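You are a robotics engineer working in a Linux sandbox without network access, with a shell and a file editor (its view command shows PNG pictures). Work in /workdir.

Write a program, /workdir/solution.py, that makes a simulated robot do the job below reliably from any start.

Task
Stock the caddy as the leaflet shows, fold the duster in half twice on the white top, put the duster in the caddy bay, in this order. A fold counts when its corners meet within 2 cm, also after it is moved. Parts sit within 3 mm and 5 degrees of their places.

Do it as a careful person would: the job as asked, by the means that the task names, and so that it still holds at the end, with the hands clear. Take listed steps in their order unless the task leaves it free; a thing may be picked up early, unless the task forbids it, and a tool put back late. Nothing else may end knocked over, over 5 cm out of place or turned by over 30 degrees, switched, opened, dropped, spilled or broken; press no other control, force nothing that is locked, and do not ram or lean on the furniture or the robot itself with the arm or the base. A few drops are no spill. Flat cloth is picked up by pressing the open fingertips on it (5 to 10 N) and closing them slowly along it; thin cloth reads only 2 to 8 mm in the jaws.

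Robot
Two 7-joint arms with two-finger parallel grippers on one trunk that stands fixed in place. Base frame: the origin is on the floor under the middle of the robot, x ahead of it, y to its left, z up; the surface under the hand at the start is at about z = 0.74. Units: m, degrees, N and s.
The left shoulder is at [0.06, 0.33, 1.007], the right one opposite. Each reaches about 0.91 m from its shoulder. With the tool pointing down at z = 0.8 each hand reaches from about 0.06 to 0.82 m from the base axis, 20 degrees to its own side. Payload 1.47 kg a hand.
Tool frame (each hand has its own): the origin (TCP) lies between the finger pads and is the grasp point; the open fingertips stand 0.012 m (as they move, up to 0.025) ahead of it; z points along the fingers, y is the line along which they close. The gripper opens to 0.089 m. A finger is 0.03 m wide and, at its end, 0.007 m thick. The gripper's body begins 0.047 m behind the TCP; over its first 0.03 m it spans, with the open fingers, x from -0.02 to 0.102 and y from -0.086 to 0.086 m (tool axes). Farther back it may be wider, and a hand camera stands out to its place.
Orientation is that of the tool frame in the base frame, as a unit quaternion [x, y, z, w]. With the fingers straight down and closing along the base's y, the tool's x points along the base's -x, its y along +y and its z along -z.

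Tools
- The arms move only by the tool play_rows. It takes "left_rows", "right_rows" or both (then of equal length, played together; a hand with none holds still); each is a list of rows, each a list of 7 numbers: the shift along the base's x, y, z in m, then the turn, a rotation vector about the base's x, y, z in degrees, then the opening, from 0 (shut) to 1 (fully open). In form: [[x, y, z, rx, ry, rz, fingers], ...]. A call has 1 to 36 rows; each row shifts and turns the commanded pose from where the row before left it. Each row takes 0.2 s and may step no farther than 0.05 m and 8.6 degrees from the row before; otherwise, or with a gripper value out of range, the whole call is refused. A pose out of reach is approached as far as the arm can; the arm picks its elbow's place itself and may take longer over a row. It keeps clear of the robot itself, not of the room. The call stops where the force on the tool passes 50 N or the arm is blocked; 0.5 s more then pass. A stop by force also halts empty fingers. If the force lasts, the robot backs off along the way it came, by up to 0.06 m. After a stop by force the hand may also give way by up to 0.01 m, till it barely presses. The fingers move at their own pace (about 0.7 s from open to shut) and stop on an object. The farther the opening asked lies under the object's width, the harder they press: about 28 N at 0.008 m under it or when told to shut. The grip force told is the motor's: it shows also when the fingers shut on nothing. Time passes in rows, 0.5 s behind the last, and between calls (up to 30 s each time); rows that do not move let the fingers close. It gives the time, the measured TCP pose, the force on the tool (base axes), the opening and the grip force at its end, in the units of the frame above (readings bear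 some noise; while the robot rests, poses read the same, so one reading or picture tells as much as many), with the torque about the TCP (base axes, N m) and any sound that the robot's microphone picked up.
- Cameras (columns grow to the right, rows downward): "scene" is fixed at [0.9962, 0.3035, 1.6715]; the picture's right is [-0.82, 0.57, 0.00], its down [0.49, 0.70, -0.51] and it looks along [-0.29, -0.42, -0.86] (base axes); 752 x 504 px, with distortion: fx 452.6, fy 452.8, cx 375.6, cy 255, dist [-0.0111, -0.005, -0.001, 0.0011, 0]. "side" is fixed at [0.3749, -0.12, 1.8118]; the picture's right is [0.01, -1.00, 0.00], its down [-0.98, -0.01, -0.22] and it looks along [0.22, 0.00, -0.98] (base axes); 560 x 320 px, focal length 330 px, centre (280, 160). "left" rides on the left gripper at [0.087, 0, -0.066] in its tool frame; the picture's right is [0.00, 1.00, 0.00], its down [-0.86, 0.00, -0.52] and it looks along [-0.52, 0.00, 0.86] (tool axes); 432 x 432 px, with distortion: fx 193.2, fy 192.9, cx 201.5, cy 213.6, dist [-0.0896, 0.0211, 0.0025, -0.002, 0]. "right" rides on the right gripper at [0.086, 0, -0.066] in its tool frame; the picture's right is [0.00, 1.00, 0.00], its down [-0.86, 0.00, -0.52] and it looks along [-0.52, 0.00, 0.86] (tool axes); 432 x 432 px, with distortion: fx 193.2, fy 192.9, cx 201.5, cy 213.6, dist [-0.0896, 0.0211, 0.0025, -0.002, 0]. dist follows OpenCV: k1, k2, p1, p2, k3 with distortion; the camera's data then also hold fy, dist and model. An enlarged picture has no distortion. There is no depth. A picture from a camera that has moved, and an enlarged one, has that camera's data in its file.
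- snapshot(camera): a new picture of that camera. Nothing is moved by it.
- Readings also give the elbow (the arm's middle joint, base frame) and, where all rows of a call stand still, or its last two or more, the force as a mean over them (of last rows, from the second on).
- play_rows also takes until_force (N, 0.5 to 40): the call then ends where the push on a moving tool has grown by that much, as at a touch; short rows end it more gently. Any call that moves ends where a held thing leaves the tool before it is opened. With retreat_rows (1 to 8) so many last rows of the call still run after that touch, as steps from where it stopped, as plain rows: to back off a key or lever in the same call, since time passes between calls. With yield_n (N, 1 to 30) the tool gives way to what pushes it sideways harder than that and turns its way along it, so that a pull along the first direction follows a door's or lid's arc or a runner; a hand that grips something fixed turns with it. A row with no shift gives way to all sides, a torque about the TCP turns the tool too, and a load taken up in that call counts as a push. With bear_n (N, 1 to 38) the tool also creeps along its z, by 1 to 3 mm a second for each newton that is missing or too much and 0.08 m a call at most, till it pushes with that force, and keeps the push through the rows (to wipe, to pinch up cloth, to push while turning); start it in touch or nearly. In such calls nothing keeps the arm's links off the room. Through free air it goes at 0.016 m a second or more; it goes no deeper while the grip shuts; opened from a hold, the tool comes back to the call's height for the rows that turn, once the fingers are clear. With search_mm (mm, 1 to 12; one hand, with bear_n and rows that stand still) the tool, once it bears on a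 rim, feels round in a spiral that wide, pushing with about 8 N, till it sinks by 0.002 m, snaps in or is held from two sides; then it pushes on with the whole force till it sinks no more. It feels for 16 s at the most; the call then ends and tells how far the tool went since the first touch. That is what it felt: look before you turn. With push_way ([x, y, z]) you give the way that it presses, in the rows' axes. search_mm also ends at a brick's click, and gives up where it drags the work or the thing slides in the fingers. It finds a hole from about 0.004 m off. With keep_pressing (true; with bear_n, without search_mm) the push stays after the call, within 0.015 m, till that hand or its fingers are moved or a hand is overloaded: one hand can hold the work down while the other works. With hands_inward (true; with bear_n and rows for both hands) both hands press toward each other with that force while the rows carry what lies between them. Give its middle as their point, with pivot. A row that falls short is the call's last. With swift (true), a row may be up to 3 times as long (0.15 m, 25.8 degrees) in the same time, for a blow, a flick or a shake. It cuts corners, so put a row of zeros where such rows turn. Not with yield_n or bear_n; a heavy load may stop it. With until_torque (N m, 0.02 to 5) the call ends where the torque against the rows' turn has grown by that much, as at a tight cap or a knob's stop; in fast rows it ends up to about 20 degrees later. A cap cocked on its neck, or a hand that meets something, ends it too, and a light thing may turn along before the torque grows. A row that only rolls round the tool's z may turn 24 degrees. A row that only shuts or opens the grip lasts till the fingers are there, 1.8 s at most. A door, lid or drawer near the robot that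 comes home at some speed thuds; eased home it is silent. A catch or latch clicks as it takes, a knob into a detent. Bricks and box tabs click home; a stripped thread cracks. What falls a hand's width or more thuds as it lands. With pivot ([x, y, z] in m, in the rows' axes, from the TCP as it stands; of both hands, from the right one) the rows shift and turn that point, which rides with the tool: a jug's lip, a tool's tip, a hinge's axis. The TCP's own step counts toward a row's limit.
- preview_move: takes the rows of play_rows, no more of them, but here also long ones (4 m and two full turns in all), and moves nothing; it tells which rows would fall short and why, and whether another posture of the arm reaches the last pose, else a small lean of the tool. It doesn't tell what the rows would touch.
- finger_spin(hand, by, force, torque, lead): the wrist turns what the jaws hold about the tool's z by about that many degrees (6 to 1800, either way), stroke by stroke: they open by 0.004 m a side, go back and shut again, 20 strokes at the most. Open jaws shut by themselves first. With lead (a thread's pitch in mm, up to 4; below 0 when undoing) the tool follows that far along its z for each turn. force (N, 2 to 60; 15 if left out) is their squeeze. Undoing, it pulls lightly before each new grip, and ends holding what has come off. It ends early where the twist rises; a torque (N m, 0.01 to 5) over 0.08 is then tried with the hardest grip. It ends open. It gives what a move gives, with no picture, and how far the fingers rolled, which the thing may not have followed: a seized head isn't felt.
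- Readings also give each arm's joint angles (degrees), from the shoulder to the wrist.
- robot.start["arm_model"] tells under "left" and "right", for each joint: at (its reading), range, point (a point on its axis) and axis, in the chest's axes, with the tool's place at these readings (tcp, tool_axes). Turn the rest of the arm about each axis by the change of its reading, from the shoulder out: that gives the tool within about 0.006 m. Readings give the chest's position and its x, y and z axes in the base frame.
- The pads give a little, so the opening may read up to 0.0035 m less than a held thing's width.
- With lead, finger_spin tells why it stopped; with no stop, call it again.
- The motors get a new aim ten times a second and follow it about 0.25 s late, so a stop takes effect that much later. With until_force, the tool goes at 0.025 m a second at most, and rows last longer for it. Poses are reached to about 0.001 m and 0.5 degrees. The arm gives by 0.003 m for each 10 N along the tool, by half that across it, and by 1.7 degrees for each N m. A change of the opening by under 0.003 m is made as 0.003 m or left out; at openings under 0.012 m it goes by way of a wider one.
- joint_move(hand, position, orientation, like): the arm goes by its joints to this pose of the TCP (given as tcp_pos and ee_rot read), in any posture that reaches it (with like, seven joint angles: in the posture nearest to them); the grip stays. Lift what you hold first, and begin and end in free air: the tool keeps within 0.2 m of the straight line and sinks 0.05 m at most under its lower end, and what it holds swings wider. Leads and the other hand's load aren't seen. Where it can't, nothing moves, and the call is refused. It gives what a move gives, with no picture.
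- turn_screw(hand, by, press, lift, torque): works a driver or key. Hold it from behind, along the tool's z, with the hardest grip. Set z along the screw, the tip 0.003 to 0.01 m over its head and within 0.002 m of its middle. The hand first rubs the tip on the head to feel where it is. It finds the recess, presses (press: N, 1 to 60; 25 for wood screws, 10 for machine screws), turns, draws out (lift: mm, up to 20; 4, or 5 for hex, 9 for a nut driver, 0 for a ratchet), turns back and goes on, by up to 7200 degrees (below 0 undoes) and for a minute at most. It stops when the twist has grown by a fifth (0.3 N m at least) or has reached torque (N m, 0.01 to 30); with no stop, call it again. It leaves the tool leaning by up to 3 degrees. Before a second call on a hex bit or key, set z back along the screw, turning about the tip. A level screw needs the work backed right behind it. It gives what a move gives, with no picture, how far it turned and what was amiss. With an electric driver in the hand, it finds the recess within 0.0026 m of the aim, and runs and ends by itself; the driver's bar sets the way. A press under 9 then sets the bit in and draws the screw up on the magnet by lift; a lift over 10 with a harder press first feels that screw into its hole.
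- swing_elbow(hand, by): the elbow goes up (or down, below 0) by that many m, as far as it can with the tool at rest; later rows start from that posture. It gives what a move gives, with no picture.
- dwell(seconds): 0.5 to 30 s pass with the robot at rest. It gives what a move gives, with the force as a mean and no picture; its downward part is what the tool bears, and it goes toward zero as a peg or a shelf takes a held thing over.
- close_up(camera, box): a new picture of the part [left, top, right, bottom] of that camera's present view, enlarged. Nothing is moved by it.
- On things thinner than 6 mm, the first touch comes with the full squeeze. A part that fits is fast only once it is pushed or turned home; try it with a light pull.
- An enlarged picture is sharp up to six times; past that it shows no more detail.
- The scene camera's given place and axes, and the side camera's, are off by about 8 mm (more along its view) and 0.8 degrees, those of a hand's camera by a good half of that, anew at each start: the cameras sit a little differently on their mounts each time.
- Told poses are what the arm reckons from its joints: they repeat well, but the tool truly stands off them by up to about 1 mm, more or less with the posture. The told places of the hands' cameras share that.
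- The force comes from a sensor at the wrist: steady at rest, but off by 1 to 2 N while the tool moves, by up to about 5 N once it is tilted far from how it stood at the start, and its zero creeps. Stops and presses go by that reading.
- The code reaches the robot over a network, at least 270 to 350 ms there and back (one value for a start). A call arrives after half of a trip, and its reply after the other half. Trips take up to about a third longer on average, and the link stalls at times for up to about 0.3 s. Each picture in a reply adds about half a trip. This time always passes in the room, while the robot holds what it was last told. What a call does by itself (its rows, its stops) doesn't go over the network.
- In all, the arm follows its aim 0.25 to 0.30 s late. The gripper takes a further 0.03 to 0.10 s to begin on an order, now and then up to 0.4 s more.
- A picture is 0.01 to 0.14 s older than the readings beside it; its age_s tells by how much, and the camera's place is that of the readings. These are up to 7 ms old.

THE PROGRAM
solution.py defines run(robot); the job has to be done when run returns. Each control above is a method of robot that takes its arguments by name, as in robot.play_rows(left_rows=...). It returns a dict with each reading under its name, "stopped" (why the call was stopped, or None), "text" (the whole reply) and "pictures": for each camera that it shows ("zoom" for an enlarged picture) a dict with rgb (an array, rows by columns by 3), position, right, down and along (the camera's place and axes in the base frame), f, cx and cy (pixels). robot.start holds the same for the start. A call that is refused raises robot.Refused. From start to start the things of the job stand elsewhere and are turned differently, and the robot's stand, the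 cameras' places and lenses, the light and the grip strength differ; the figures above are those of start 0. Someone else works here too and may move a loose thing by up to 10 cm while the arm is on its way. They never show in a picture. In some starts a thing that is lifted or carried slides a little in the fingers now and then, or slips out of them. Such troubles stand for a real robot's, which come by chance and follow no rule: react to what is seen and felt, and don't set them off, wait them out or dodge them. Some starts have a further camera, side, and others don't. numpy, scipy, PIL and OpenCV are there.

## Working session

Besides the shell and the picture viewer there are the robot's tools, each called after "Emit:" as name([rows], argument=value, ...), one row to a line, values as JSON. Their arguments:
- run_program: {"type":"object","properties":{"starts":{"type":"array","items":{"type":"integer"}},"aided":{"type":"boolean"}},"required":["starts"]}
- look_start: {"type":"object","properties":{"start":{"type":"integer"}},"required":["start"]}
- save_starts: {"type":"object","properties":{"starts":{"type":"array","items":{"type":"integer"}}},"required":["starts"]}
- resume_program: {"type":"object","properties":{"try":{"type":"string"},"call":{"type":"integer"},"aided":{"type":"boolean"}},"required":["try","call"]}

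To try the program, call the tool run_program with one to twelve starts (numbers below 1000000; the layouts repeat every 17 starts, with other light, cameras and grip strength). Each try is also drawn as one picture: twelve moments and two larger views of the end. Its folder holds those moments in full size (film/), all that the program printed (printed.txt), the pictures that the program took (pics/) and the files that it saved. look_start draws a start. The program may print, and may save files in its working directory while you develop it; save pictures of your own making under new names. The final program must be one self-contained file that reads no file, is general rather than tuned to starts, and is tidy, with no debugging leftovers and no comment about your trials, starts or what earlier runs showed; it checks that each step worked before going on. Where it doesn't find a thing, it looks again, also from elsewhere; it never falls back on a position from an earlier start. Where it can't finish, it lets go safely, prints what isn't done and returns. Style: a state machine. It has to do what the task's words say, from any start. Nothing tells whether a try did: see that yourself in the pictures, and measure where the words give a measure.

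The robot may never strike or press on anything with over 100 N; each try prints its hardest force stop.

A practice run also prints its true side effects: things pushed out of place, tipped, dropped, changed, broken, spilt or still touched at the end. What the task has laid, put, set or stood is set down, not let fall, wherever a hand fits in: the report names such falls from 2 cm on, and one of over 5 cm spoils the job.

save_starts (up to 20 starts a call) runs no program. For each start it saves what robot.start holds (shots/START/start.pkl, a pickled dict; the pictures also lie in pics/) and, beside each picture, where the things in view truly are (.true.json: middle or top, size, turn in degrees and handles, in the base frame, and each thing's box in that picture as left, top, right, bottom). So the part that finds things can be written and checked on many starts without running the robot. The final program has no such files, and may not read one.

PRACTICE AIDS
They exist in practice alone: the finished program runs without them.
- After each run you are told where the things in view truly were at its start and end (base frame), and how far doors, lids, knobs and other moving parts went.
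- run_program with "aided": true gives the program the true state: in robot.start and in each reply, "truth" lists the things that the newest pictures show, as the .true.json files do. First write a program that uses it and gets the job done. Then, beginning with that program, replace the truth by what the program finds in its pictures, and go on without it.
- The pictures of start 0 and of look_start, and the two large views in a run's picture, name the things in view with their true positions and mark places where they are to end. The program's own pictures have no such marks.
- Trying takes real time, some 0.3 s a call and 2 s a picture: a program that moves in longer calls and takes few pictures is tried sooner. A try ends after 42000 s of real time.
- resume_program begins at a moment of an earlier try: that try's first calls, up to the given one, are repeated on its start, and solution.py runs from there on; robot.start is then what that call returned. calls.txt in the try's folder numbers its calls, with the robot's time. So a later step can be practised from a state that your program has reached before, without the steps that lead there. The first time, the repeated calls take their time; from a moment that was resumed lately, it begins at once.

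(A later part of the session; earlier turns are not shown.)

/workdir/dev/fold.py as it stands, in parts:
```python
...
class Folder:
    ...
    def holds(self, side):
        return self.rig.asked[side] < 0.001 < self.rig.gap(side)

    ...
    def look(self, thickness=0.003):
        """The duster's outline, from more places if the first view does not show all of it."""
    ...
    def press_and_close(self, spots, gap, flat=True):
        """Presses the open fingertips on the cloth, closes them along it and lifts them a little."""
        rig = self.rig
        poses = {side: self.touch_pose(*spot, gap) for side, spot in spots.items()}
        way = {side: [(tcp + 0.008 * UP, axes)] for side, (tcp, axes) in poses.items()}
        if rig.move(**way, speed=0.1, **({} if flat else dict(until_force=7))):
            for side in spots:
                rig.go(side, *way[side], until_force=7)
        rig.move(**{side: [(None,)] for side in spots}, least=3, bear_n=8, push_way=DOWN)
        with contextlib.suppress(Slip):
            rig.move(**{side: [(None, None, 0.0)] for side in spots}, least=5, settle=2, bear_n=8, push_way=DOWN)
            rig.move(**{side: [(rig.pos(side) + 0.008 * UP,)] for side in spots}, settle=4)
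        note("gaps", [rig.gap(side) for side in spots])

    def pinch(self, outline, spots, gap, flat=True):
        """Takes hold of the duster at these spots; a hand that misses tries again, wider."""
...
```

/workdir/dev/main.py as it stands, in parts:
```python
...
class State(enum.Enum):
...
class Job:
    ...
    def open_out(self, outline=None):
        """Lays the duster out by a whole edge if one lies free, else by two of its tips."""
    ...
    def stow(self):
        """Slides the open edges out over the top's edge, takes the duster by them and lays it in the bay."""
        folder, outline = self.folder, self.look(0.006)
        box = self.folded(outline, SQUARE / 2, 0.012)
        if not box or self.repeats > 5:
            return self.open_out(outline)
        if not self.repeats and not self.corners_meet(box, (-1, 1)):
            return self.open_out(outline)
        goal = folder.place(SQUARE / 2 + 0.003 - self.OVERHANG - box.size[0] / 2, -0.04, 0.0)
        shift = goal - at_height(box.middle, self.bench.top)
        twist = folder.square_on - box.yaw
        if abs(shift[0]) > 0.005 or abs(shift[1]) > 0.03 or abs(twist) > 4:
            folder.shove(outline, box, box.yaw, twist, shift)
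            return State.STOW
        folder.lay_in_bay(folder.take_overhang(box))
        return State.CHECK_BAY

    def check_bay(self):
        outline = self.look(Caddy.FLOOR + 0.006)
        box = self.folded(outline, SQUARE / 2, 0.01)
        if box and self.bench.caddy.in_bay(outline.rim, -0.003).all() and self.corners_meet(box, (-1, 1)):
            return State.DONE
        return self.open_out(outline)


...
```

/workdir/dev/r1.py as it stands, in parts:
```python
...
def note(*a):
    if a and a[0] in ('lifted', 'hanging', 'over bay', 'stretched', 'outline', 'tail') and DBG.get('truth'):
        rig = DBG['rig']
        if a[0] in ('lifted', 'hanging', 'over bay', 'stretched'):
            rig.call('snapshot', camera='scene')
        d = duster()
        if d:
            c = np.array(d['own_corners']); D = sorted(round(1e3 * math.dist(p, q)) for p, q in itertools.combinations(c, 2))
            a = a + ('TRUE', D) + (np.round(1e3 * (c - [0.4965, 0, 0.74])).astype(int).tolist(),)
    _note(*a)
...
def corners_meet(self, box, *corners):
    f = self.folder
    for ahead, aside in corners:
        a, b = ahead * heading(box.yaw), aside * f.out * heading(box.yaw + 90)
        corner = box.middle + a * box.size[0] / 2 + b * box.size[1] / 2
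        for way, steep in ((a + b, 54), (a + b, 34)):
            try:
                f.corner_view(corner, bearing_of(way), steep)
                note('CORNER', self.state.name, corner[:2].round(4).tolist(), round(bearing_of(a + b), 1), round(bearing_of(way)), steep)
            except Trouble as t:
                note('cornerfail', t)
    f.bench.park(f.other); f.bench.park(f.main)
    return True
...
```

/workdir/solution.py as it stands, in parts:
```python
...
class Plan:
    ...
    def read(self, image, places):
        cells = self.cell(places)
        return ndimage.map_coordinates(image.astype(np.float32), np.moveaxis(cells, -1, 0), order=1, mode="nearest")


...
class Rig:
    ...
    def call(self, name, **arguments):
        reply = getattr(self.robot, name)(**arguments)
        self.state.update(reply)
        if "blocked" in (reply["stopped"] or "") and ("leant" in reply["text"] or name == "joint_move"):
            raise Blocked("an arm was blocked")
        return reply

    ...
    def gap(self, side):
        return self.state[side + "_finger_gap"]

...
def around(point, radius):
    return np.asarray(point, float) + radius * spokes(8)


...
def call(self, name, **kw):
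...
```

View /workdir/v/a.png

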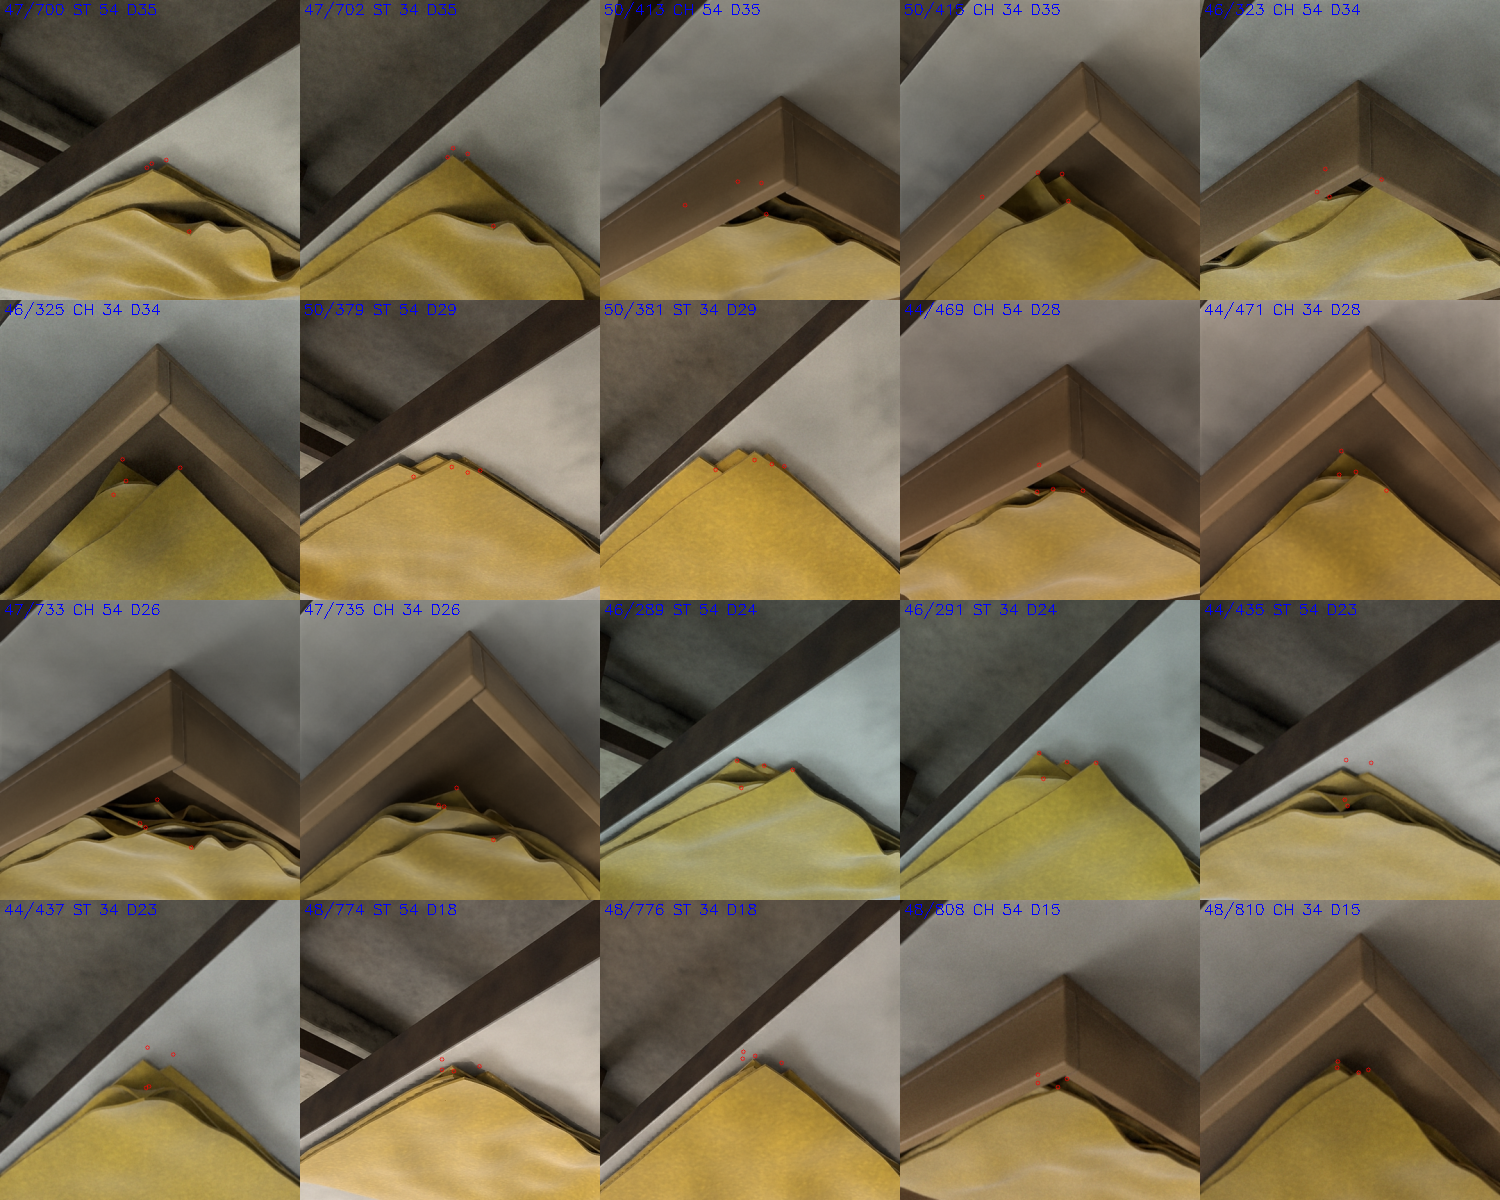

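```bash
cd /workdir/dev; python3 - <<'EOF'
s=open('main.py').read()
s=s.replace("not self.corners_meet(box, (-1, 1)):\n            return self.open_out(outline)\n        goal","not self.corners_meet(box, (-1, -1)):\n            return self.open_out(outline)\n        goal")
s=s.replace("and self.corners_meet(box, (-1, 1)):","and self.corners_meet(box, (-1, -1)):")
open('main.py','w').write(s)
s=open('r1.py').read()
s=s.replace("for way, steep in ((a + b, 54), (a + b, 34)):","for way, steep in ((a + b, 38),) if self.state is State.FOLD_TWICE else ((a + b, 46), (a + b, 34), (a + b, 18)):")
s=s.replace("('lifted', 'hanging', 'over bay', 'stretched', 'outline', 'tail')","('hanging', 'over bay', 'outline', 'tail', 'towed', 'took')").replace("if a[0] in ('lifted', 'hanging', 'over bay', 'stretched'):\n            rig.call('snapshot', camera='scene')","if a[0] in ('hanging', 'over bay'):\n            rig.call('snapshot', camera='scene')\n        elif a[0] in ('towed', 'took'):\n            rig.look('right', around([0.56, 0.05, 0.75], 0.09))")
open('r1.py','w').write(s)
s=open('fold.py').read()
s=s.replace('''        note("gaps", [rig.gap(side) for side in spots])
        if not (self.holds(far)''','''        note("gaps", [rig.gap(side) for side in spots])
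        note("took")
        if not (self.holds(far)''')
open('fold.py','w').write(s)
EOF
grep -n corners_meet main.py; ./go 0 0 OPEN_OUT 17 1; python3 -m pyflakes ../solution.py 2>/dev/null | grep -v "redefinition\|imported but" | head; cp -r /workdir/dev /workdir/dev_bak74
```

```text
175:        if not self.corners_meet(box, (-1, 1), (-1, -1)):
187:        if not self.repeats and not self.corners_meet(box, (-1, -1)):
201:        if box and self.bench.caddy.in_bay(outline.rim, -0.003).all() and self.corners_meet(box, (-1, -1)):
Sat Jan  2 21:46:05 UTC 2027
```

Emit:
run_program(starts=[54,55,56,57,58,59,60,61,62,63,64,65], aided=true)

```text
start 54: the program ran to its end; ended at 2362 s after 957 calls; force stops 0; side effects: none; picture: runs/074_start54/film.png
truly, at the start (base frame, m): spare capacitor middle [0.548, -0.193, 0.766], turned -87.0 degrees; spare capacitor middle [0.653, -0.166, 0.766], turned -114.0 degrees; spare capacitor middle [0.678, 0.064, 0.766], turned -128.0 degrees; spare capacitor middle [0.766, -0.102, 0.766], turned -54.0 degrees; spare capacitor middle [0.764, -0.191, 0.766], turned -120.0 degrees; spare bearing middle [0.706, -0.071, 0.745], turned -85.0 degrees; spare bearing middle [0.596, -0.124, 0.745], turned -72.0 degrees; spare bearing middle [0.54, -0.128, 0.745], turned -92.0 degrees; rubber bobbin middle [0.624, -0.019, 0.753], turned -110.0 degrees; rubber bobbin middle [0.822, -0.156, 0.753], turned -71.0 degrees; duster middle [0.671, 0.211, 0.761], its own corners [[0.72, 0.25, 0.741], [0.786, 0.159, 0.742], [0.646, 0.246, 0.792], [0.588, 0.315, 0.744]], 22% lying open; white top top [0.845, -0.065, 0.74], turned -90.0 degrees; caddy bay top [0.649, -0.375, 0.746], turned -90.0 degrees
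truly, at the end (base frame, m): spare capacitor middle [0.858, -0.423, 0.772], turned -93.0 degrees; spare capacitor middle [0.858, -0.471, 0.772], turned -120.0 degrees; spare capacitor middle [0.858, -0.375, 0.772], turned -146.0 degrees; spare capacitor middle [0.858, -0.327, 0.772], turned -63.0 degrees; spare capacitor middle [0.858, -0.279, 0.772], turned -126.0 degrees; spare bearing middle [0.8, -0.327, 0.773], turned -98.0 degrees; spare bearing middle [0.8, -0.279, 0.773], turned -82.0 degrees; spare bearing middle [0.8, -0.375, 0.773], turned -105.0 degrees; rubber bobbin middle [0.799, -0.422, 0.781], turned -126.0 degrees; rubber bobbin middle [0.8, -0.472, 0.781], turned -76.0 degrees; duster middle [0.744, 0.036, 0.748], its own corners [[0.789, 0.232, 0.741], [0.767, -0.056, 0.762], [0.597, -0.113, 0.741], [0.707, -0.034, 0.743]], 36% lying open; white top top [0.845, -0.065, 0.74], turned -90.0 degrees; caddy bay top [0.651, -0.375, 0.746], turned -90.0 degrees; wooden caddy middle [0.712, -0.375, 0.769], turned -90.0 degrees
in bay 876.9
in bay 1369.9
in bay 1770.1
Not done: the duster is not folded twice and in the bay.

start 55: the program ran to its end; ended at 2074 s after 798 calls; force stops 0; side effects: none; picture: runs/074_start55/film.png
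truly, at the start (base frame, m): spare capacitor middle [0.636, -0.142, 0.766], turned -112.0 degrees; spare capacitor middle [0.608, -0.211, 0.766], turned -108.0 degrees; spare capacitor middle [0.57, -0.075, 0.766], turned -87.0 degrees; spare capacitor middle [0.752, -0.113, 0.766], turned -59.0 degrees; spare capacitor middle [0.695, -0.098, 0.766], turned -87.0 degrees; spare bearing middle [0.571, -0.146, 0.745], turned -111.0 degrees; spare bearing middle [0.701, -0.045, 0.745], turned -53.0 degrees; spare bearing middle [0.632, -0.068, 0.745], turned -124.0 degrees; rubber bobbin middle [0.562, 0.015, 0.753], turned -125.0 degrees; rubber bobbin middle [0.689, -0.184, 0.753], turned -107.0 degrees; duster middle [0.671, 0.211, 0.761], its own corners [[0.72, 0.25, 0.741], [0.786, 0.159, 0.742], [0.646, 0.246, 0.792], [0.588, 0.315, 0.744]], 22% lying open; white top top [0.845, -0.065, 0.74], turned -90.0 degrees; caddy bay top [0.649, -0.375, 0.746], turned -90.0 degrees
truly, at the end (base frame, m): spare capacitor middle [0.857, -0.326, 0.772], turned -121.0 degrees; spare capacitor middle [0.857, -0.375, 0.772], turned -114.0 degrees; spare capacitor middle [0.857, -0.471, 0.772], turned -98.0 degrees; spare capacitor middle [0.857, -0.423, 0.772], turned -67.0 degrees; spare capacitor middle [0.857, -0.278, 0.772], turned -98.0 degrees; spare bearing middle [0.798, -0.277, 0.773], turned -120.0 degrees; spare bearing middle [0.799, -0.326, 0.773], turned -69.0 degrees; spare bearing middle [0.798, -0.374, 0.773], turned -138.0 degrees; rubber bobbin middle [0.798, -0.47, 0.781], turned -144.0 degrees; rubber bobbin middle [0.798, -0.422, 0.781], turned -121.0 degrees; duster middle [0.607, 0.208, 0.754], its own corners [[0.645, 0.234, 0.741], [0.697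, 0.321, 0.745], [0.667, 0.069, 0.741], [0.614, 0.076, 0.741]], 37% lying open; white top top [0.845, -0.065, 0.74], turned -90.0 degrees; caddy bay top [0.649, -0.374, 0.746], turned -90.0 degrees; wooden caddy middle [0.71, -0.374, 0.769], turned -90.0 degrees
in bay 1012.0
Not done: the duster is not folded twice and in the bay.

start 56: the program ran to its end; ended at 2002 s after 775 calls; force stops 0; side effects: none; picture: runs/074_start56/film.png
truly, at the start (base frame, m): spare capacitor middle [0.654, -0.118, 0.766], turned -117.0 degrees; spare capacitor middle [0.648, -0.212, 0.766], turned -85.0 degrees; spare capacitor middle [0.63, -0.054, 0.766], turned -76.0 degrees; spare capacitor middle [0.628, 0.006, 0.766], turned -57.0 degrees; spare capacitor middle [0.737, -0.125, 0.766], turned -104.0 degrees; spare bearing middle [0.551, -0.143, 0.745], turned -98.0 degrees; spare bearing middle [0.732, -0.071, 0.745], turned -122.0 degrees; spare bearing middle [0.752, -0.188, 0.745], turned -77.0 degrees; rubber bobbin middle [0.566, -0.075, 0.753], turned -108.0 degrees; rubber bobbin middle [0.785, -0.1, 0.753], turned -90.0 degrees; duster middle [0.671, 0.211, 0.761], its own corners [[0.72, 0.25, 0.741], [0.786, 0.159, 0.742], [0.646, 0.246, 0.792], [0.588, 0.315, 0.744]], 22% lying open; white top top [0.845, -0.065, 0.74], turned -90.0 degrees; caddy bay top [0.649, -0.375, 0.746], turned -90.0 degrees
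truly, at the end (base frame, m): spare capacitor middle [0.857, -0.326, 0.772], turned -127.0 degrees; spare capacitor middle [0.857, -0.375, 0.772], turned -91.0 degrees; spare capacitor middle [0.857, -0.47, 0.772], turned -87.0 degrees; spare capacitor middle [0.857, -0.278, 0.772], turned -73.0 degrees; spare capacitor middle [0.857, -0.422, 0.772], turned -111.0 degrees; spare bearing middle [0.798, -0.278, 0.773], turned -106.0 degrees; spare bearing middle [0.798, -0.326, 0.773], turned -134.0 degrees; spare bearing middle [0.799, -0.374, 0.773], turned -83.0 degrees; rubber bobbin middle [0.798, -0.422, 0.781], turned -120.0 degrees; rubber bobbin middle [0.798, -0.47, 0.781], turned -98.0 degrees; duster middle [0.758, 0.048, 0.748], its own corners [[0.873, -0.031, 0.746], [0.76, -0.081, 0.743], [0.574, 0.109, 0.744], [0.779, 0.241, 0.741]], 54% lying open; white top top [0.845, -0.065, 0.74], turned -90.0 degrees; caddy bay top [0.649, -0.374, 0.746], turned -90.0 degrees; wooden caddy middle [0.71, -0.374, 0.769], turned -90.0 degrees
in bay 789.4
FOLD_ONCE: something slipped out of the fingers
Not done: the duster is not folded twice and in the bay.

start 57: the program ran to its end; ended at 2048 s after 860 calls; force stops 0; side effects: none; picture: runs/074_start57/film.png
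truly, at the start (base frame, m): spare capacitor middle [0.542, -0.207, 0.766], turned -85.0 degrees; spare capacitor middle [0.588, -0.213, 0.766], turned -94.0 degrees; spare capacitor middle [0.668, -0.069, 0.766], turned -91.0 degrees; spare capacitor middle [0.686, 0.042, 0.766], turned -109.0 degrees; spare capacitor middle [0.692, -0.143, 0.766], turned -90.0 degrees; spare bearing middle [0.584, -0.136, 0.745], turned -94.0 degrees; spare bearing middle [0.642, -0.127, 0.745], turned -71.0 degrees; spare bearing middle [0.702, -0.014, 0.745], turned -74.0 degrees; rubber bobbin middle [0.587, -0.027, 0.753], turned -70.0 degrees; rubber bobbin middle [0.656, -0.2, 0.753], turned -76.0 degrees; duster middle [0.671, 0.211, 0.761], its own corners [[0.72, 0.25, 0.741], [0.786, 0.159, 0.742], [0.646, 0.246, 0.792], [0.588, 0.315, 0.744]], 22% lying open; white top top [0.845, -0.065, 0.74], turned -90.0 degrees; caddy bay top [0.649, -0.375, 0.746], turned -90.0 degrees; wooden caddy middle [0.71, -0.375, 0.769], turned -90.0 degrees
truly, at the end (base frame, m): spare capacitor middle [0.857, -0.423, 0.772], turned -95.0 degrees; spare capacitor middle [0.857, -0.471, 0.772], turned -100.0 degrees; spare capacitor middle [0.857, -0.326, 0.772], turned -100.0 degrees; spare capacitor middle [0.857, -0.278, 0.772], turned -121.0 degrees; spare capacitor middle [0.857, -0.375, 0.772], turned -98.0 degrees; spare bearing middle [0.799, -0.278, 0.773], turned -104.0 degrees; spare bearing middle [0.799, -0.326, 0.773], turned -79.0 degrees; spare bearing middle [0.798, -0.375, 0.773], turned -85.0 degrees; rubber bobbin middle [0.799, -0.422, 0.781], turned -81.0 degrees; rubber bobbin middle [0.798, -0.47, 0.781], turned -83.0 degrees; duster middle [0.658, -0.36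, 0.756], its own corners [[0.576, -0.438, 0.754], [0.658, -0.314, 0.747], [0.585, -0.446, 0.766], [0.578, -0.446, 0.756]], 25% lying open; white top top [0.845, -0.065, 0.74], turned -90.0 degrees; caddy bay top [0.65, -0.375, 0.746], turned -90.0 degrees; wooden caddy middle [0.71, -0.375, 0.769], turned -90.0 degrees
in bay 893.1
in bay 1397.6
FOLD_ONCE: a pose was not reached
in bay 2032.3
Done: the caddy is stocked and the duster lies folded in its bay.

start 58: the program ran to its end; ended at 2194 s after 897 calls; force stops 0; side effects: none; picture: runs/074_start58/film.png
truly, at the start (base frame, m): spare capacitor middle [0.561, -0.218, 0.766], turned -85.0 degrees; spare capacitor middle [0.648, -0.207, 0.766], turned -61.0 degrees; spare capacitor middle [0.597, -0.07, 0.766], turned -101.0 degrees; spare capacitor middle [0.749, -0.069, 0.766], turned -81.0 degrees; spare capacitor middle [0.76, -0.175, 0.766], turned -119.0 degrees; spare bearing middle [0.576, -0.139, 0.745], turned -58.0 degrees; spare bearing middle [0.647, -0.137, 0.745], turned -109.0 degrees; spare bearing middle [0.698, -0.052, 0.745], turned -93.0 degrees; rubber bobbin middle [0.573, -0.012, 0.753], turned -65.0 degrees; rubber bobbin middle [0.705, -0.163, 0.753], turned -113.0 degrees; duster middle [0.671, 0.211, 0.761], its own corners [[0.72, 0.25, 0.741], [0.786, 0.159, 0.742], [0.646, 0.246, 0.792], [0.588, 0.315, 0.744]], 22% lying open; white top top [0.845, -0.065, 0.74], turned -90.0 degrees; caddy bay top [0.649, -0.375, 0.746], turned -90.0 degrees
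truly, at the end (base frame, m): spare capacitor middle [0.856, -0.472, 0.772], turned -137.0 degrees; spare capacitor middle [0.857, -0.327, 0.772], turned -68.0 degrees; spare capacitor middle [0.857, -0.423, 0.772], turned -112.0 degrees; spare capacitor middle [0.857, -0.279, 0.772], turned -28.0 degrees; spare capacitor middle [0.857, -0.376, 0.772], turned -127.0 degrees; spare bearing middle [0.799, -0.278, 0.773], turned -69.0 degrees; spare bearing middle [0.798, -0.327, 0.773], turned -117.0 degrees; spare bearing middle [0.798, -0.376, 0.773], turned -105.0 degrees; rubber bobbin middle [0.799, -0.422, 0.781], turned -80.0 degrees; rubber bobbin middle [0.798, -0.471, 0.781], turned -122.0 degrees; duster middle [0.651, -0.363, 0.753], its own corners [[0.693, -0.394, 0.751], [0.567, -0.45, 0.747], [0.67, -0.383, 0.78], [0.68, -0.368, 0.753]], 27% lying open; white top top [0.845, -0.065, 0.74], turned -90.0 degrees; caddy bay top [0.65, -0.375, 0.746], turned -90.0 degrees; wooden caddy middle [0.71, -0.375, 0.769], turned -90.0 degrees
STOCK: the caddy was no longer where it had been seen
STOCK: the caddy was no longer where it had been seen
STOCK: the caddy was no longer where it had been seen
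in bay 1289.5
in bay 2177.8
Done: the caddy is stocked and the duster lies folded in its bay.

start 59: the program ran to its end; ended at 2147 s after 875 calls; force stops 0; side effects: none; picture: runs/074_start59/film.png
truly, at the start (base frame, m): spare capacitor middle [0.588, -0.136, 0.766], turned -88.0 degrees; spare capacitor middle [0.623, -0.209, 0.766], turned -94.0 degrees; spare capacitor middle [0.583, -0.075, 0.766], turned -66.0 degrees; spare capacitor middle [0.655, -0.052, 0.766], turned -114.0 degrees; spare capacitor middle [0.739, -0.106, 0.766], turned -76.0 degrees; spare bearing middle [0.534, -0.13, 0.745], turned -76.0 degrees; spare bearing middle [0.717, -0.041, 0.745], turned -115.0 degrees; spare bearing middle [0.748, 0.026, 0.745], turned -65.0 degrees; rubber bobbin middle [0.541, 0.033, 0.753], turned -64.0 degrees; rubber bobbin middle [0.757, -0.169, 0.753], turned -66.0 degrees; duster middle [0.671, 0.211, 0.761], its own corners [[0.72, 0.25, 0.741], [0.786, 0.159, 0.742], [0.646, 0.246, 0.792], [0.588, 0.315, 0.744]], 22% lying open; white top top [0.845, -0.065, 0.74], turned -90.0 degrees; caddy bay top [0.649, -0.375, 0.746], turned -90.0 degrees
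truly, at the end (base frame, m): spare capacitor middle [0.857, -0.278, 0.772], turned -98.0 degrees; spare capacitor middle [0.857, -0.375, 0.772], turned -101.0 degrees; spare capacitor middle [0.857, -0.422, 0.772], turned -77.0 degrees; spare capacitor middle [0.857, -0.47, 0.772], turned -123.0 degrees; spare capacitor middle [0.857, -0.326, 0.772], turned -84.0 degrees; spare bearing middle [0.799, -0.278, 0.773], turned -88.0 degrees; spare bearing middle [0.799, -0.375, 0.773], turned -130.0 degrees; spare bearing middle [0.798, -0.326, 0.773], turned -81.0 degrees; rubber bobbin middle [0.799, -0.471, 0.781], turned -80.0 degrees; rubber bobbin middle [0.798, -0.422, 0.781], turned -75.0 degrees; duster middle [0.63, 0.225, 0.751], its own corners [[0.651, 0.177, 0.744], [0.703, 0.36, 0.779], [0.574, 0.142, 0.746], [0.591, 0.058, 0.776]], 40% lying open; white top top [0.845, -0.065, 0.74], turned -90.0 degrees; caddy bay top [0.65, -0.375, 0.746], turned -90.0 degrees; wooden caddy middle [0.71, -0.375, 0.769], turned -90.0 degrees
STOCK: the fingers did not close on the part
in bay 720.8
in bay 1135.7
in bay 1836.3
Not done: the duster is not folded twice and in the bay.

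start 60: the program ran to its end; ended at 1806 s after 710 calls; force stops 0; side effects: none; picture: runs/074_start60/film.png
truly, at the start (base frame, m): spare capacitor middle [0.556, -0.219, 0.766], turned -99.0 degrees; spare capacitor middle [0.62, -0.219, 0.766], turned -94.0 degrees; spare capacitor middle [0.706, -0.058, 0.766], turned -105.0 degrees; spare capacitor middle [0.63, -0.08, 0.766], turned -93.0 degrees; spare capacitor middle [0.81, -0.203, 0.766], turned -104.0 degrees; spare bearing middle [0.554, -0.125, 0.745], turned -76.0 degrees; spare bearing middle [0.753, -0.141, 0.745], turned -80.0 degrees; spare bearing middle [0.656, -0.144, 0.745], turned -94.0 degrees; rubber bobbin middle [0.595, -0.02, 0.753], turned -90.0 degrees; rubber bobbin middle [0.685, -0.212, 0.753], turned -97.0 degrees; duster middle [0.671, 0.211, 0.761], its own corners [[0.72, 0.25, 0.741], [0.786, 0.159, 0.742], [0.646, 0.246, 0.792], [0.588, 0.315, 0.744]], 22% lying open; white top top [0.845, -0.065, 0.74], turned -90.0 degrees; caddy bay top [0.649, -0.375, 0.746], turned -90.0 degrees
truly, at the end (base frame, m): spare capacitor middle [0.857, -0.422, 0.772], turned -153.0 degrees; spare capacitor middle [0.857, -0.472, 0.772], turned -146.0 degrees; spare capacitor middle [0.857, -0.326, 0.772], turned -118.0 degrees; spare capacitor middle [0.857, -0.375, 0.772], turned -107.0 degrees; spare capacitor middle [0.857, -0.279, 0.772], turned -108.0 degrees; spare bearing middle [0.799, -0.278, 0.773], turned -88.0 degrees; spare bearing middle [0.799, -0.375, 0.773], turned -85.0 degrees; spare bearing middle [0.799, -0.327, 0.773], turned -102.0 degrees; rubber bobbin middle [0.798, -0.422, 0.781], turned -105.0 degrees; rubber bobbin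 middle [0.797, -0.471, 0.781], turned -32.0 degrees; duster middle [0.693, 0.123, 0.743], its own corners [[0.806, 0.186, 0.748], [0.559, 0.302, 0.742], [0.521, -0.028, 0.741], [0.762, -0.039, 0.743]], 81% lying open; white top top [0.845, -0.065, 0.74], turned -90.0 degrees; caddy bay top [0.649, -0.375, 0.746], turned -90.0 degrees; wooden caddy middle [0.71, -0.375, 0.769], turned -90.0 degrees
Not done: the duster is not folded twice and in the bay.

start 61: the program ran to its end; ended at 1685 s after 671 calls; force stops 0; side effects: none; picture: runs/074_start61/film.png
truly, at the start (base frame, m): spare capacitor middle [0.572, -0.195, 0.766], turned -98.0 degrees; spare capacitor middle [0.757, -0.123, 0.766], turned -105.0 degrees; spare capacitor middle [0.549, -0.072, 0.766], turned -66.0 degrees; spare capacitor middle [0.635, 0.04, 0.766], turned -106.0 degrees; spare capacitor middle [0.709, -0.127, 0.766], turned -91.0 degrees; spare bearing middle [0.56, -0.139, 0.745], turned -72.0 degrees; spare bearing middle [0.645, -0.141, 0.745], turned -124.0 degrees; spare bearing middle [0.724, -0.056, 0.745], turned -74.0 degrees; rubber bobbin middle [0.646, -0.024, 0.753], turned -84.0 degrees; rubber bobbin middle [0.807, -0.126, 0.753], turned -99.0 degrees; duster middle [0.671, 0.211, 0.761], its own corners [[0.72, 0.25, 0.741], [0.786, 0.159, 0.742], [0.646, 0.246, 0.792], [0.588, 0.315, 0.744]], 22% lying open; white top top [0.845, -0.065, 0.74], turned -90.0 degrees; caddy bay top [0.649, -0.375, 0.746], turned -90.0 degrees
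truly, at the end (base frame, m): spare capacitor middle [0.857, -0.471, 0.772], turned -103.0 degrees; spare capacitor middle [0.857, -0.375, 0.772], turned -112.0 degrees; spare capacitor middle [0.857, -0.279, 0.772], turned -79.0 degrees; spare capacitor middle [0.857, -0.423, 0.772], turned -123.0 degrees; spare capacitor middle [0.857, -0.327, 0.772], turned -99.0 degrees; spare bearing middle [0.799, -0.279, 0.773], turned -78.0 degrees; spare bearing middle [0.798, -0.327, 0.773], turned -135.0 degrees; spare bearing middle [0.799, -0.374, 0.773], turned -87.0 degrees; rubber bobbin middle [0.798, -0.422, 0.781], turned -98.0 degrees; rubber bobbin middle [0.798, -0.471, 0.781], turned -105.0 degrees; duster middle [0.769, 0.134, 0.75], its own corners [[0.784, -0.077, 0.741], [0.693, 0.13, 0.741], [0.766, 0.296, 0.747], [0.661, 0.136, 0.763]], 31% lying open; white top top [0.845, -0.065, 0.74], turned -90.0 degrees; caddy bay top [0.65, -0.375, 0.746], turned -90.0 degrees; wooden caddy middle [0.71, -0.375, 0.769], turned -90.0 degrees
FOLD_TWICE: the fingers did not get hold of both layers
Not done: the duster is not folded twice and in the bay.

start 62: the program ran to its end; ended at 2077 s after 867 calls; force stops 0; side effects: none; picture: runs/074_start62/film.png
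truly, at the start (base frame, m): spare capacitor middle [0.596, -0.123, 0.766], turned -112.0 degrees; spare capacitor middle [0.619, -0.211, 0.766], turned -123.0 degrees; spare capacitor middle [0.541, -0.205, 0.766], turned -72.0 degrees; spare capacitor middle [0.664, 0.048, 0.766], turned -122.0 degrees; spare capacitor middle [0.733, -0.141, 0.766], turned -78.0 degrees; spare bearing middle [0.534, -0.131, 0.745], turned -95.0 degrees; spare bearing middle [0.728, -0.028, 0.745], turned -54.0 degrees; spare bearing middle [0.654, -0.125, 0.745], turned -88.0 degrees; rubber bobbin middle [0.645, -0.041, 0.753], turned -110.0 degrees; rubber bobbin middle [0.72, -0.203, 0.753], turned -109.0 degrees; duster middle [0.671, 0.211, 0.761], its own corners [[0.72, 0.25, 0.741], [0.786, 0.159, 0.742], [0.646, 0.246, 0.792], [0.588, 0.315, 0.744]], 22% lying open; white top top [0.845, -0.065, 0.74], turned -90.0 degrees; caddy bay top [0.649, -0.375, 0.746], turned -90.0 degrees
truly, at the end (base frame, m): spare capacitor middle [0.857, -0.279, 0.772], turned -123.0 degrees; spare capacitor middle [0.857, -0.374, 0.772], turned -133.0 degrees; spare capacitor middle [0.857, -0.424, 0.772], turned -82.0 degrees; spare capacitor middle [0.857, -0.327, 0.772], turned -139.0 degrees; spare capacitor middle [0.856, -0.472, 0.772], turned -120.0 degrees; spare bearing middle [0.798, -0.327, 0.773], turned -107.0 degrees; spare bearing middle [0.799, -0.375, 0.773], turned -72.0 degrees; spare bearing middle [0.799, -0.278, 0.773], turned -99.0 degrees; rubber bobbin middle [0.798, -0.471, 0.781], turned -121.0 degrees; rubber bobbin middle [0.798, -0.423, 0.781], turned -118.0 degrees; duster middle [0.722, -0.02, 0.747], its own corners [[0.779, 0.195, 0.741], [0.8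, -0.076, 0.741], [0.525, -0.13, 0.741], [0.824, -0.1, 0.752]], 43% lying open; white top top [0.845, -0.065, 0.74], turned -90.0 degrees; caddy bay top [0.649, -0.375, 0.746], turned -90.0 degrees; wooden caddy middle [0.71, -0.375, 0.769], turned -90.0 degrees
STOCK: a part was no longer where it had been seen
STOCK: something slipped out of the fingers
STOCK: something slipped out of the fingers
in bay 949.6
in bay 1517.5
Not done: the duster is not folded twice and in the bay.

start 63: the program ran to its end; ended at 1786 s after 747 calls; force stops 0; side effects: none; picture: runs/074_start63/film.png
truly, at the start (base frame, m): spare capacitor middle [0.626, -0.135, 0.766], turned -100.0 degrees; spare capacitor middle [0.628, -0.212, 0.766], turned -128.0 degrees; spare capacitor middle [0.555, -0.073, 0.766], turned -95.0 degrees; spare capacitor middle [0.648, -0.006, 0.766], turned -81.0 degrees; spare capacitor middle [0.695, -0.151, 0.766], turned -104.0 degrees; spare bearing middle [0.534, -0.127, 0.745], turned -100.0 degrees; spare bearing middle [0.745, -0.012, 0.745], turned -65.0 degrees; spare bearing middle [0.631, -0.071, 0.745], turned -94.0 degrees; rubber bobbin middle [0.561, -0.013, 0.753], turned -84.0 degrees; rubber bobbin middle [0.768, -0.165, 0.753], turned -124.0 degrees; duster middle [0.671, 0.211, 0.761], its own corners [[0.72, 0.25, 0.741], [0.786, 0.159, 0.742], [0.646, 0.246, 0.792], [0.588, 0.315, 0.744]], 22% lying open; white top top [0.845, -0.065, 0.74], turned -90.0 degrees; caddy bay top [0.649, -0.375, 0.746], turned -90.0 degrees
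truly, at the end (base frame, m): spare capacitor middle [0.857, -0.279, 0.772], turned -109.0 degrees; spare capacitor middle [0.857, -0.423, 0.772], turned -136.0 degrees; spare capacitor middle [0.856, -0.375, 0.772], turned -108.0 degrees; spare capacitor middle [0.857, -0.327, 0.772], turned -96.0 degrees; spare capacitor middle [0.857, -0.472, 0.772], turned -110.0 degrees; spare bearing middle [0.798, -0.279, 0.773], turned -113.0 degrees; spare bearing middle [0.798, -0.376, 0.773], turned -75.0 degrees; spare bearing middle [0.798, -0.327, 0.773], turned -109.0 degrees; rubber bobbin middle [0.798, -0.422, 0.781], turned -104.0 degrees; rubber bobbin middle [0.799, -0.471, 0.781], turned -133.0 degrees; duster middle [0.742, 0.152, 0.746], its own corners [[0.771, 0.367, 0.743], [0.596, 0.174, 0.741], [0.788, -0.08, 0.756], [0.629, 0.171, 0.741]], 44% lying open; white top top [0.845, -0.065, 0.74], turned -90.0 degrees; caddy bay top [0.65, -0.375, 0.746], turned -90.0 degrees; wooden caddy middle [0.71, -0.375, 0.769], turned -90.0 degrees
in bay 749.3
Not done: the duster is not folded twice and in the bay.

start 64: the program ran to its end; ended at 2038 s after 817 calls; force stops 0; side effects: none; picture: runs/074_start64/film.png
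truly, at the start (base frame, m): spare capacitor middle [0.55, -0.203, 0.766], turned -97.0 degrees; spare capacitor middle [0.642, -0.153, 0.766], turned -94.0 degrees; spare capacitor middle [0.526, -0.056, 0.766], turned -86.0 degrees; spare capacitor middle [0.688, 0.065, 0.766], turned -92.0 degrees; spare capacitor middle [0.758, -0.186, 0.766], turned -87.0 degrees; spare bearing middle [0.572, -0.149, 0.745], turned -81.0 degrees; spare bearing middle [0.757, -0.111, 0.745], turned -69.0 degrees; spare bearing middle [0.651, -0.095, 0.745], turned -98.0 degrees; rubber bobbin middle [0.576, 0.038, 0.753], turned -71.0 degrees; rubber bobbin middle [0.697, -0.164, 0.753], turned -87.0 degrees; duster middle [0.671, 0.211, 0.761], its own corners [[0.72, 0.25, 0.741], [0.786, 0.159, 0.742], [0.646, 0.246, 0.792], [0.588, 0.315, 0.744]], 22% lying open; white top top [0.845, -0.065, 0.74], turned -90.0 degrees; caddy bay top [0.649, -0.375, 0.746], turned -90.0 degrees; wooden caddy middle [0.71, -0.375, 0.769], turned -90.0 degrees
truly, at the end (base frame, m): spare capacitor middle [0.857, -0.471, 0.772], turned -106.0 degrees; spare capacitor middle [0.857, -0.423, 0.772], turned -100.0 degrees; spare capacitor middle [0.857, -0.279, 0.772], turned -102.0 degrees; spare capacitor middle [0.857, -0.374, 0.772], turned -111.0 degrees; spare capacitor middle [0.857, -0.327, 0.772], turned -95.0 degrees; spare bearing middle [0.799, -0.278, 0.773], turned -90.0 degrees; spare bearing middle [0.798, -0.374, 0.773], turned -76.0 degrees; spare bearing middle [0.798, -0.327, 0.773], turned -107.0 degrees; rubber bobbin middle [0.798, -0.422, 0.781], turned -87.0 degrees; rubber bobbin middle [0.799, -0.47, 0.781], turned -97.0 degrees; duster middle [0.725, 0.015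, 0.745], its own corners [[0.801, 0.129, 0.758], [0.757, -0.055, 0.745], [0.514, -0.078, 0.741], [0.799, -0.101, 0.761]], 47% lying open; white top top [0.845, -0.065, 0.74], turned -90.0 degrees; caddy bay top [0.65, -0.375, 0.746], turned -90.0 degrees; wooden caddy middle [0.71, -0.375, 0.769], turned -90.0 degrees
in bay 859.9
in bay 1514.9
Not done: the duster is not folded twice and in the bay.

start 65: the program ran to its end; ended at 2405 s after 921 calls; force stops 0; side effects: none; picture: runs/074_start65/film.png
truly, at the start (base frame, m): spare capacitor middle [0.552, -0.203, 0.766], turned -100.0 degrees; spare capacitor middle [0.628, -0.201, 0.766], turned -102.0 degrees; spare capacitor middle [0.653, -0.119, 0.766], turned -87.0 degrees; spare capacitor middle [0.656, 0.033, 0.766], turned -95.0 degrees; spare capacitor middle [0.713, -0.129, 0.766], turned -98.0 degrees; spare bearing middle [0.582, -0.145, 0.745], turned -76.0 degrees; spare bearing middle [0.719, -0.061, 0.745], turned -113.0 degrees; spare bearing middle [0.657, -0.068, 0.745], turned -64.0 degrees; rubber bobbin middle [0.568, -0.008, 0.753], turned -118.0 degrees; rubber bobbin middle [0.698, -0.202, 0.753], turned -98.0 degrees; duster middle [0.671, 0.211, 0.761], its own corners [[0.72, 0.25, 0.741], [0.786, 0.159, 0.742], [0.646, 0.246, 0.792], [0.588, 0.315, 0.744]], 22% lying open; white top top [0.845, -0.065, 0.74], turned -90.0 degrees; caddy bay top [0.649, -0.375, 0.746], turned -90.0 degrees; wooden caddy middle [0.71, -0.375, 0.769], turned -90.0 degrees
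truly, at the end (base frame, m): spare capacitor middle [0.862, -0.472, 0.772], turned -110.0 degrees; spare capacitor middle [0.861, -0.423, 0.772], turned -110.0 degrees; spare capacitor middle [0.861, -0.279, 0.772], turned -96.0 degrees; spare capacitor middle [0.861, -0.328, 0.772], turned -112.0 degrees; spare capacitor middle [0.861, -0.376, 0.772], turned -104.0 degrees; spare bearing middle [0.802, -0.279, 0.773], turned -85.0 degrees; spare bearing middle [0.803, -0.327, 0.773], turned -127.0 degrees; spare bearing middle [0.803, -0.376, 0.773], turned -77.0 degrees; rubber bobbin middle [0.804, -0.471, 0.781], turned -135.0 degrees; rubber bobbin middle [0.803, -0.423, 0.781], turned -105.0 degrees; duster middle [0.635, 0.252, 0.754], its own corners [[0.659, 0.144, 0.747], [0.617, 0.154, 0.741], [0.6, 0.188, 0.743], [0.698, 0.157, 0.756]], 23% lying open; white top top [0.845, -0.065, 0.74], turned -90.0 degrees; caddy bay top [0.654, -0.376, 0.746], turned -90.0 degrees; wooden caddy middle [0.714, -0.376, 0.769], turned -90.0 degrees
in bay 859.9
in bay 1493.6
Not done: the duster is not folded twice and in the bay.
```

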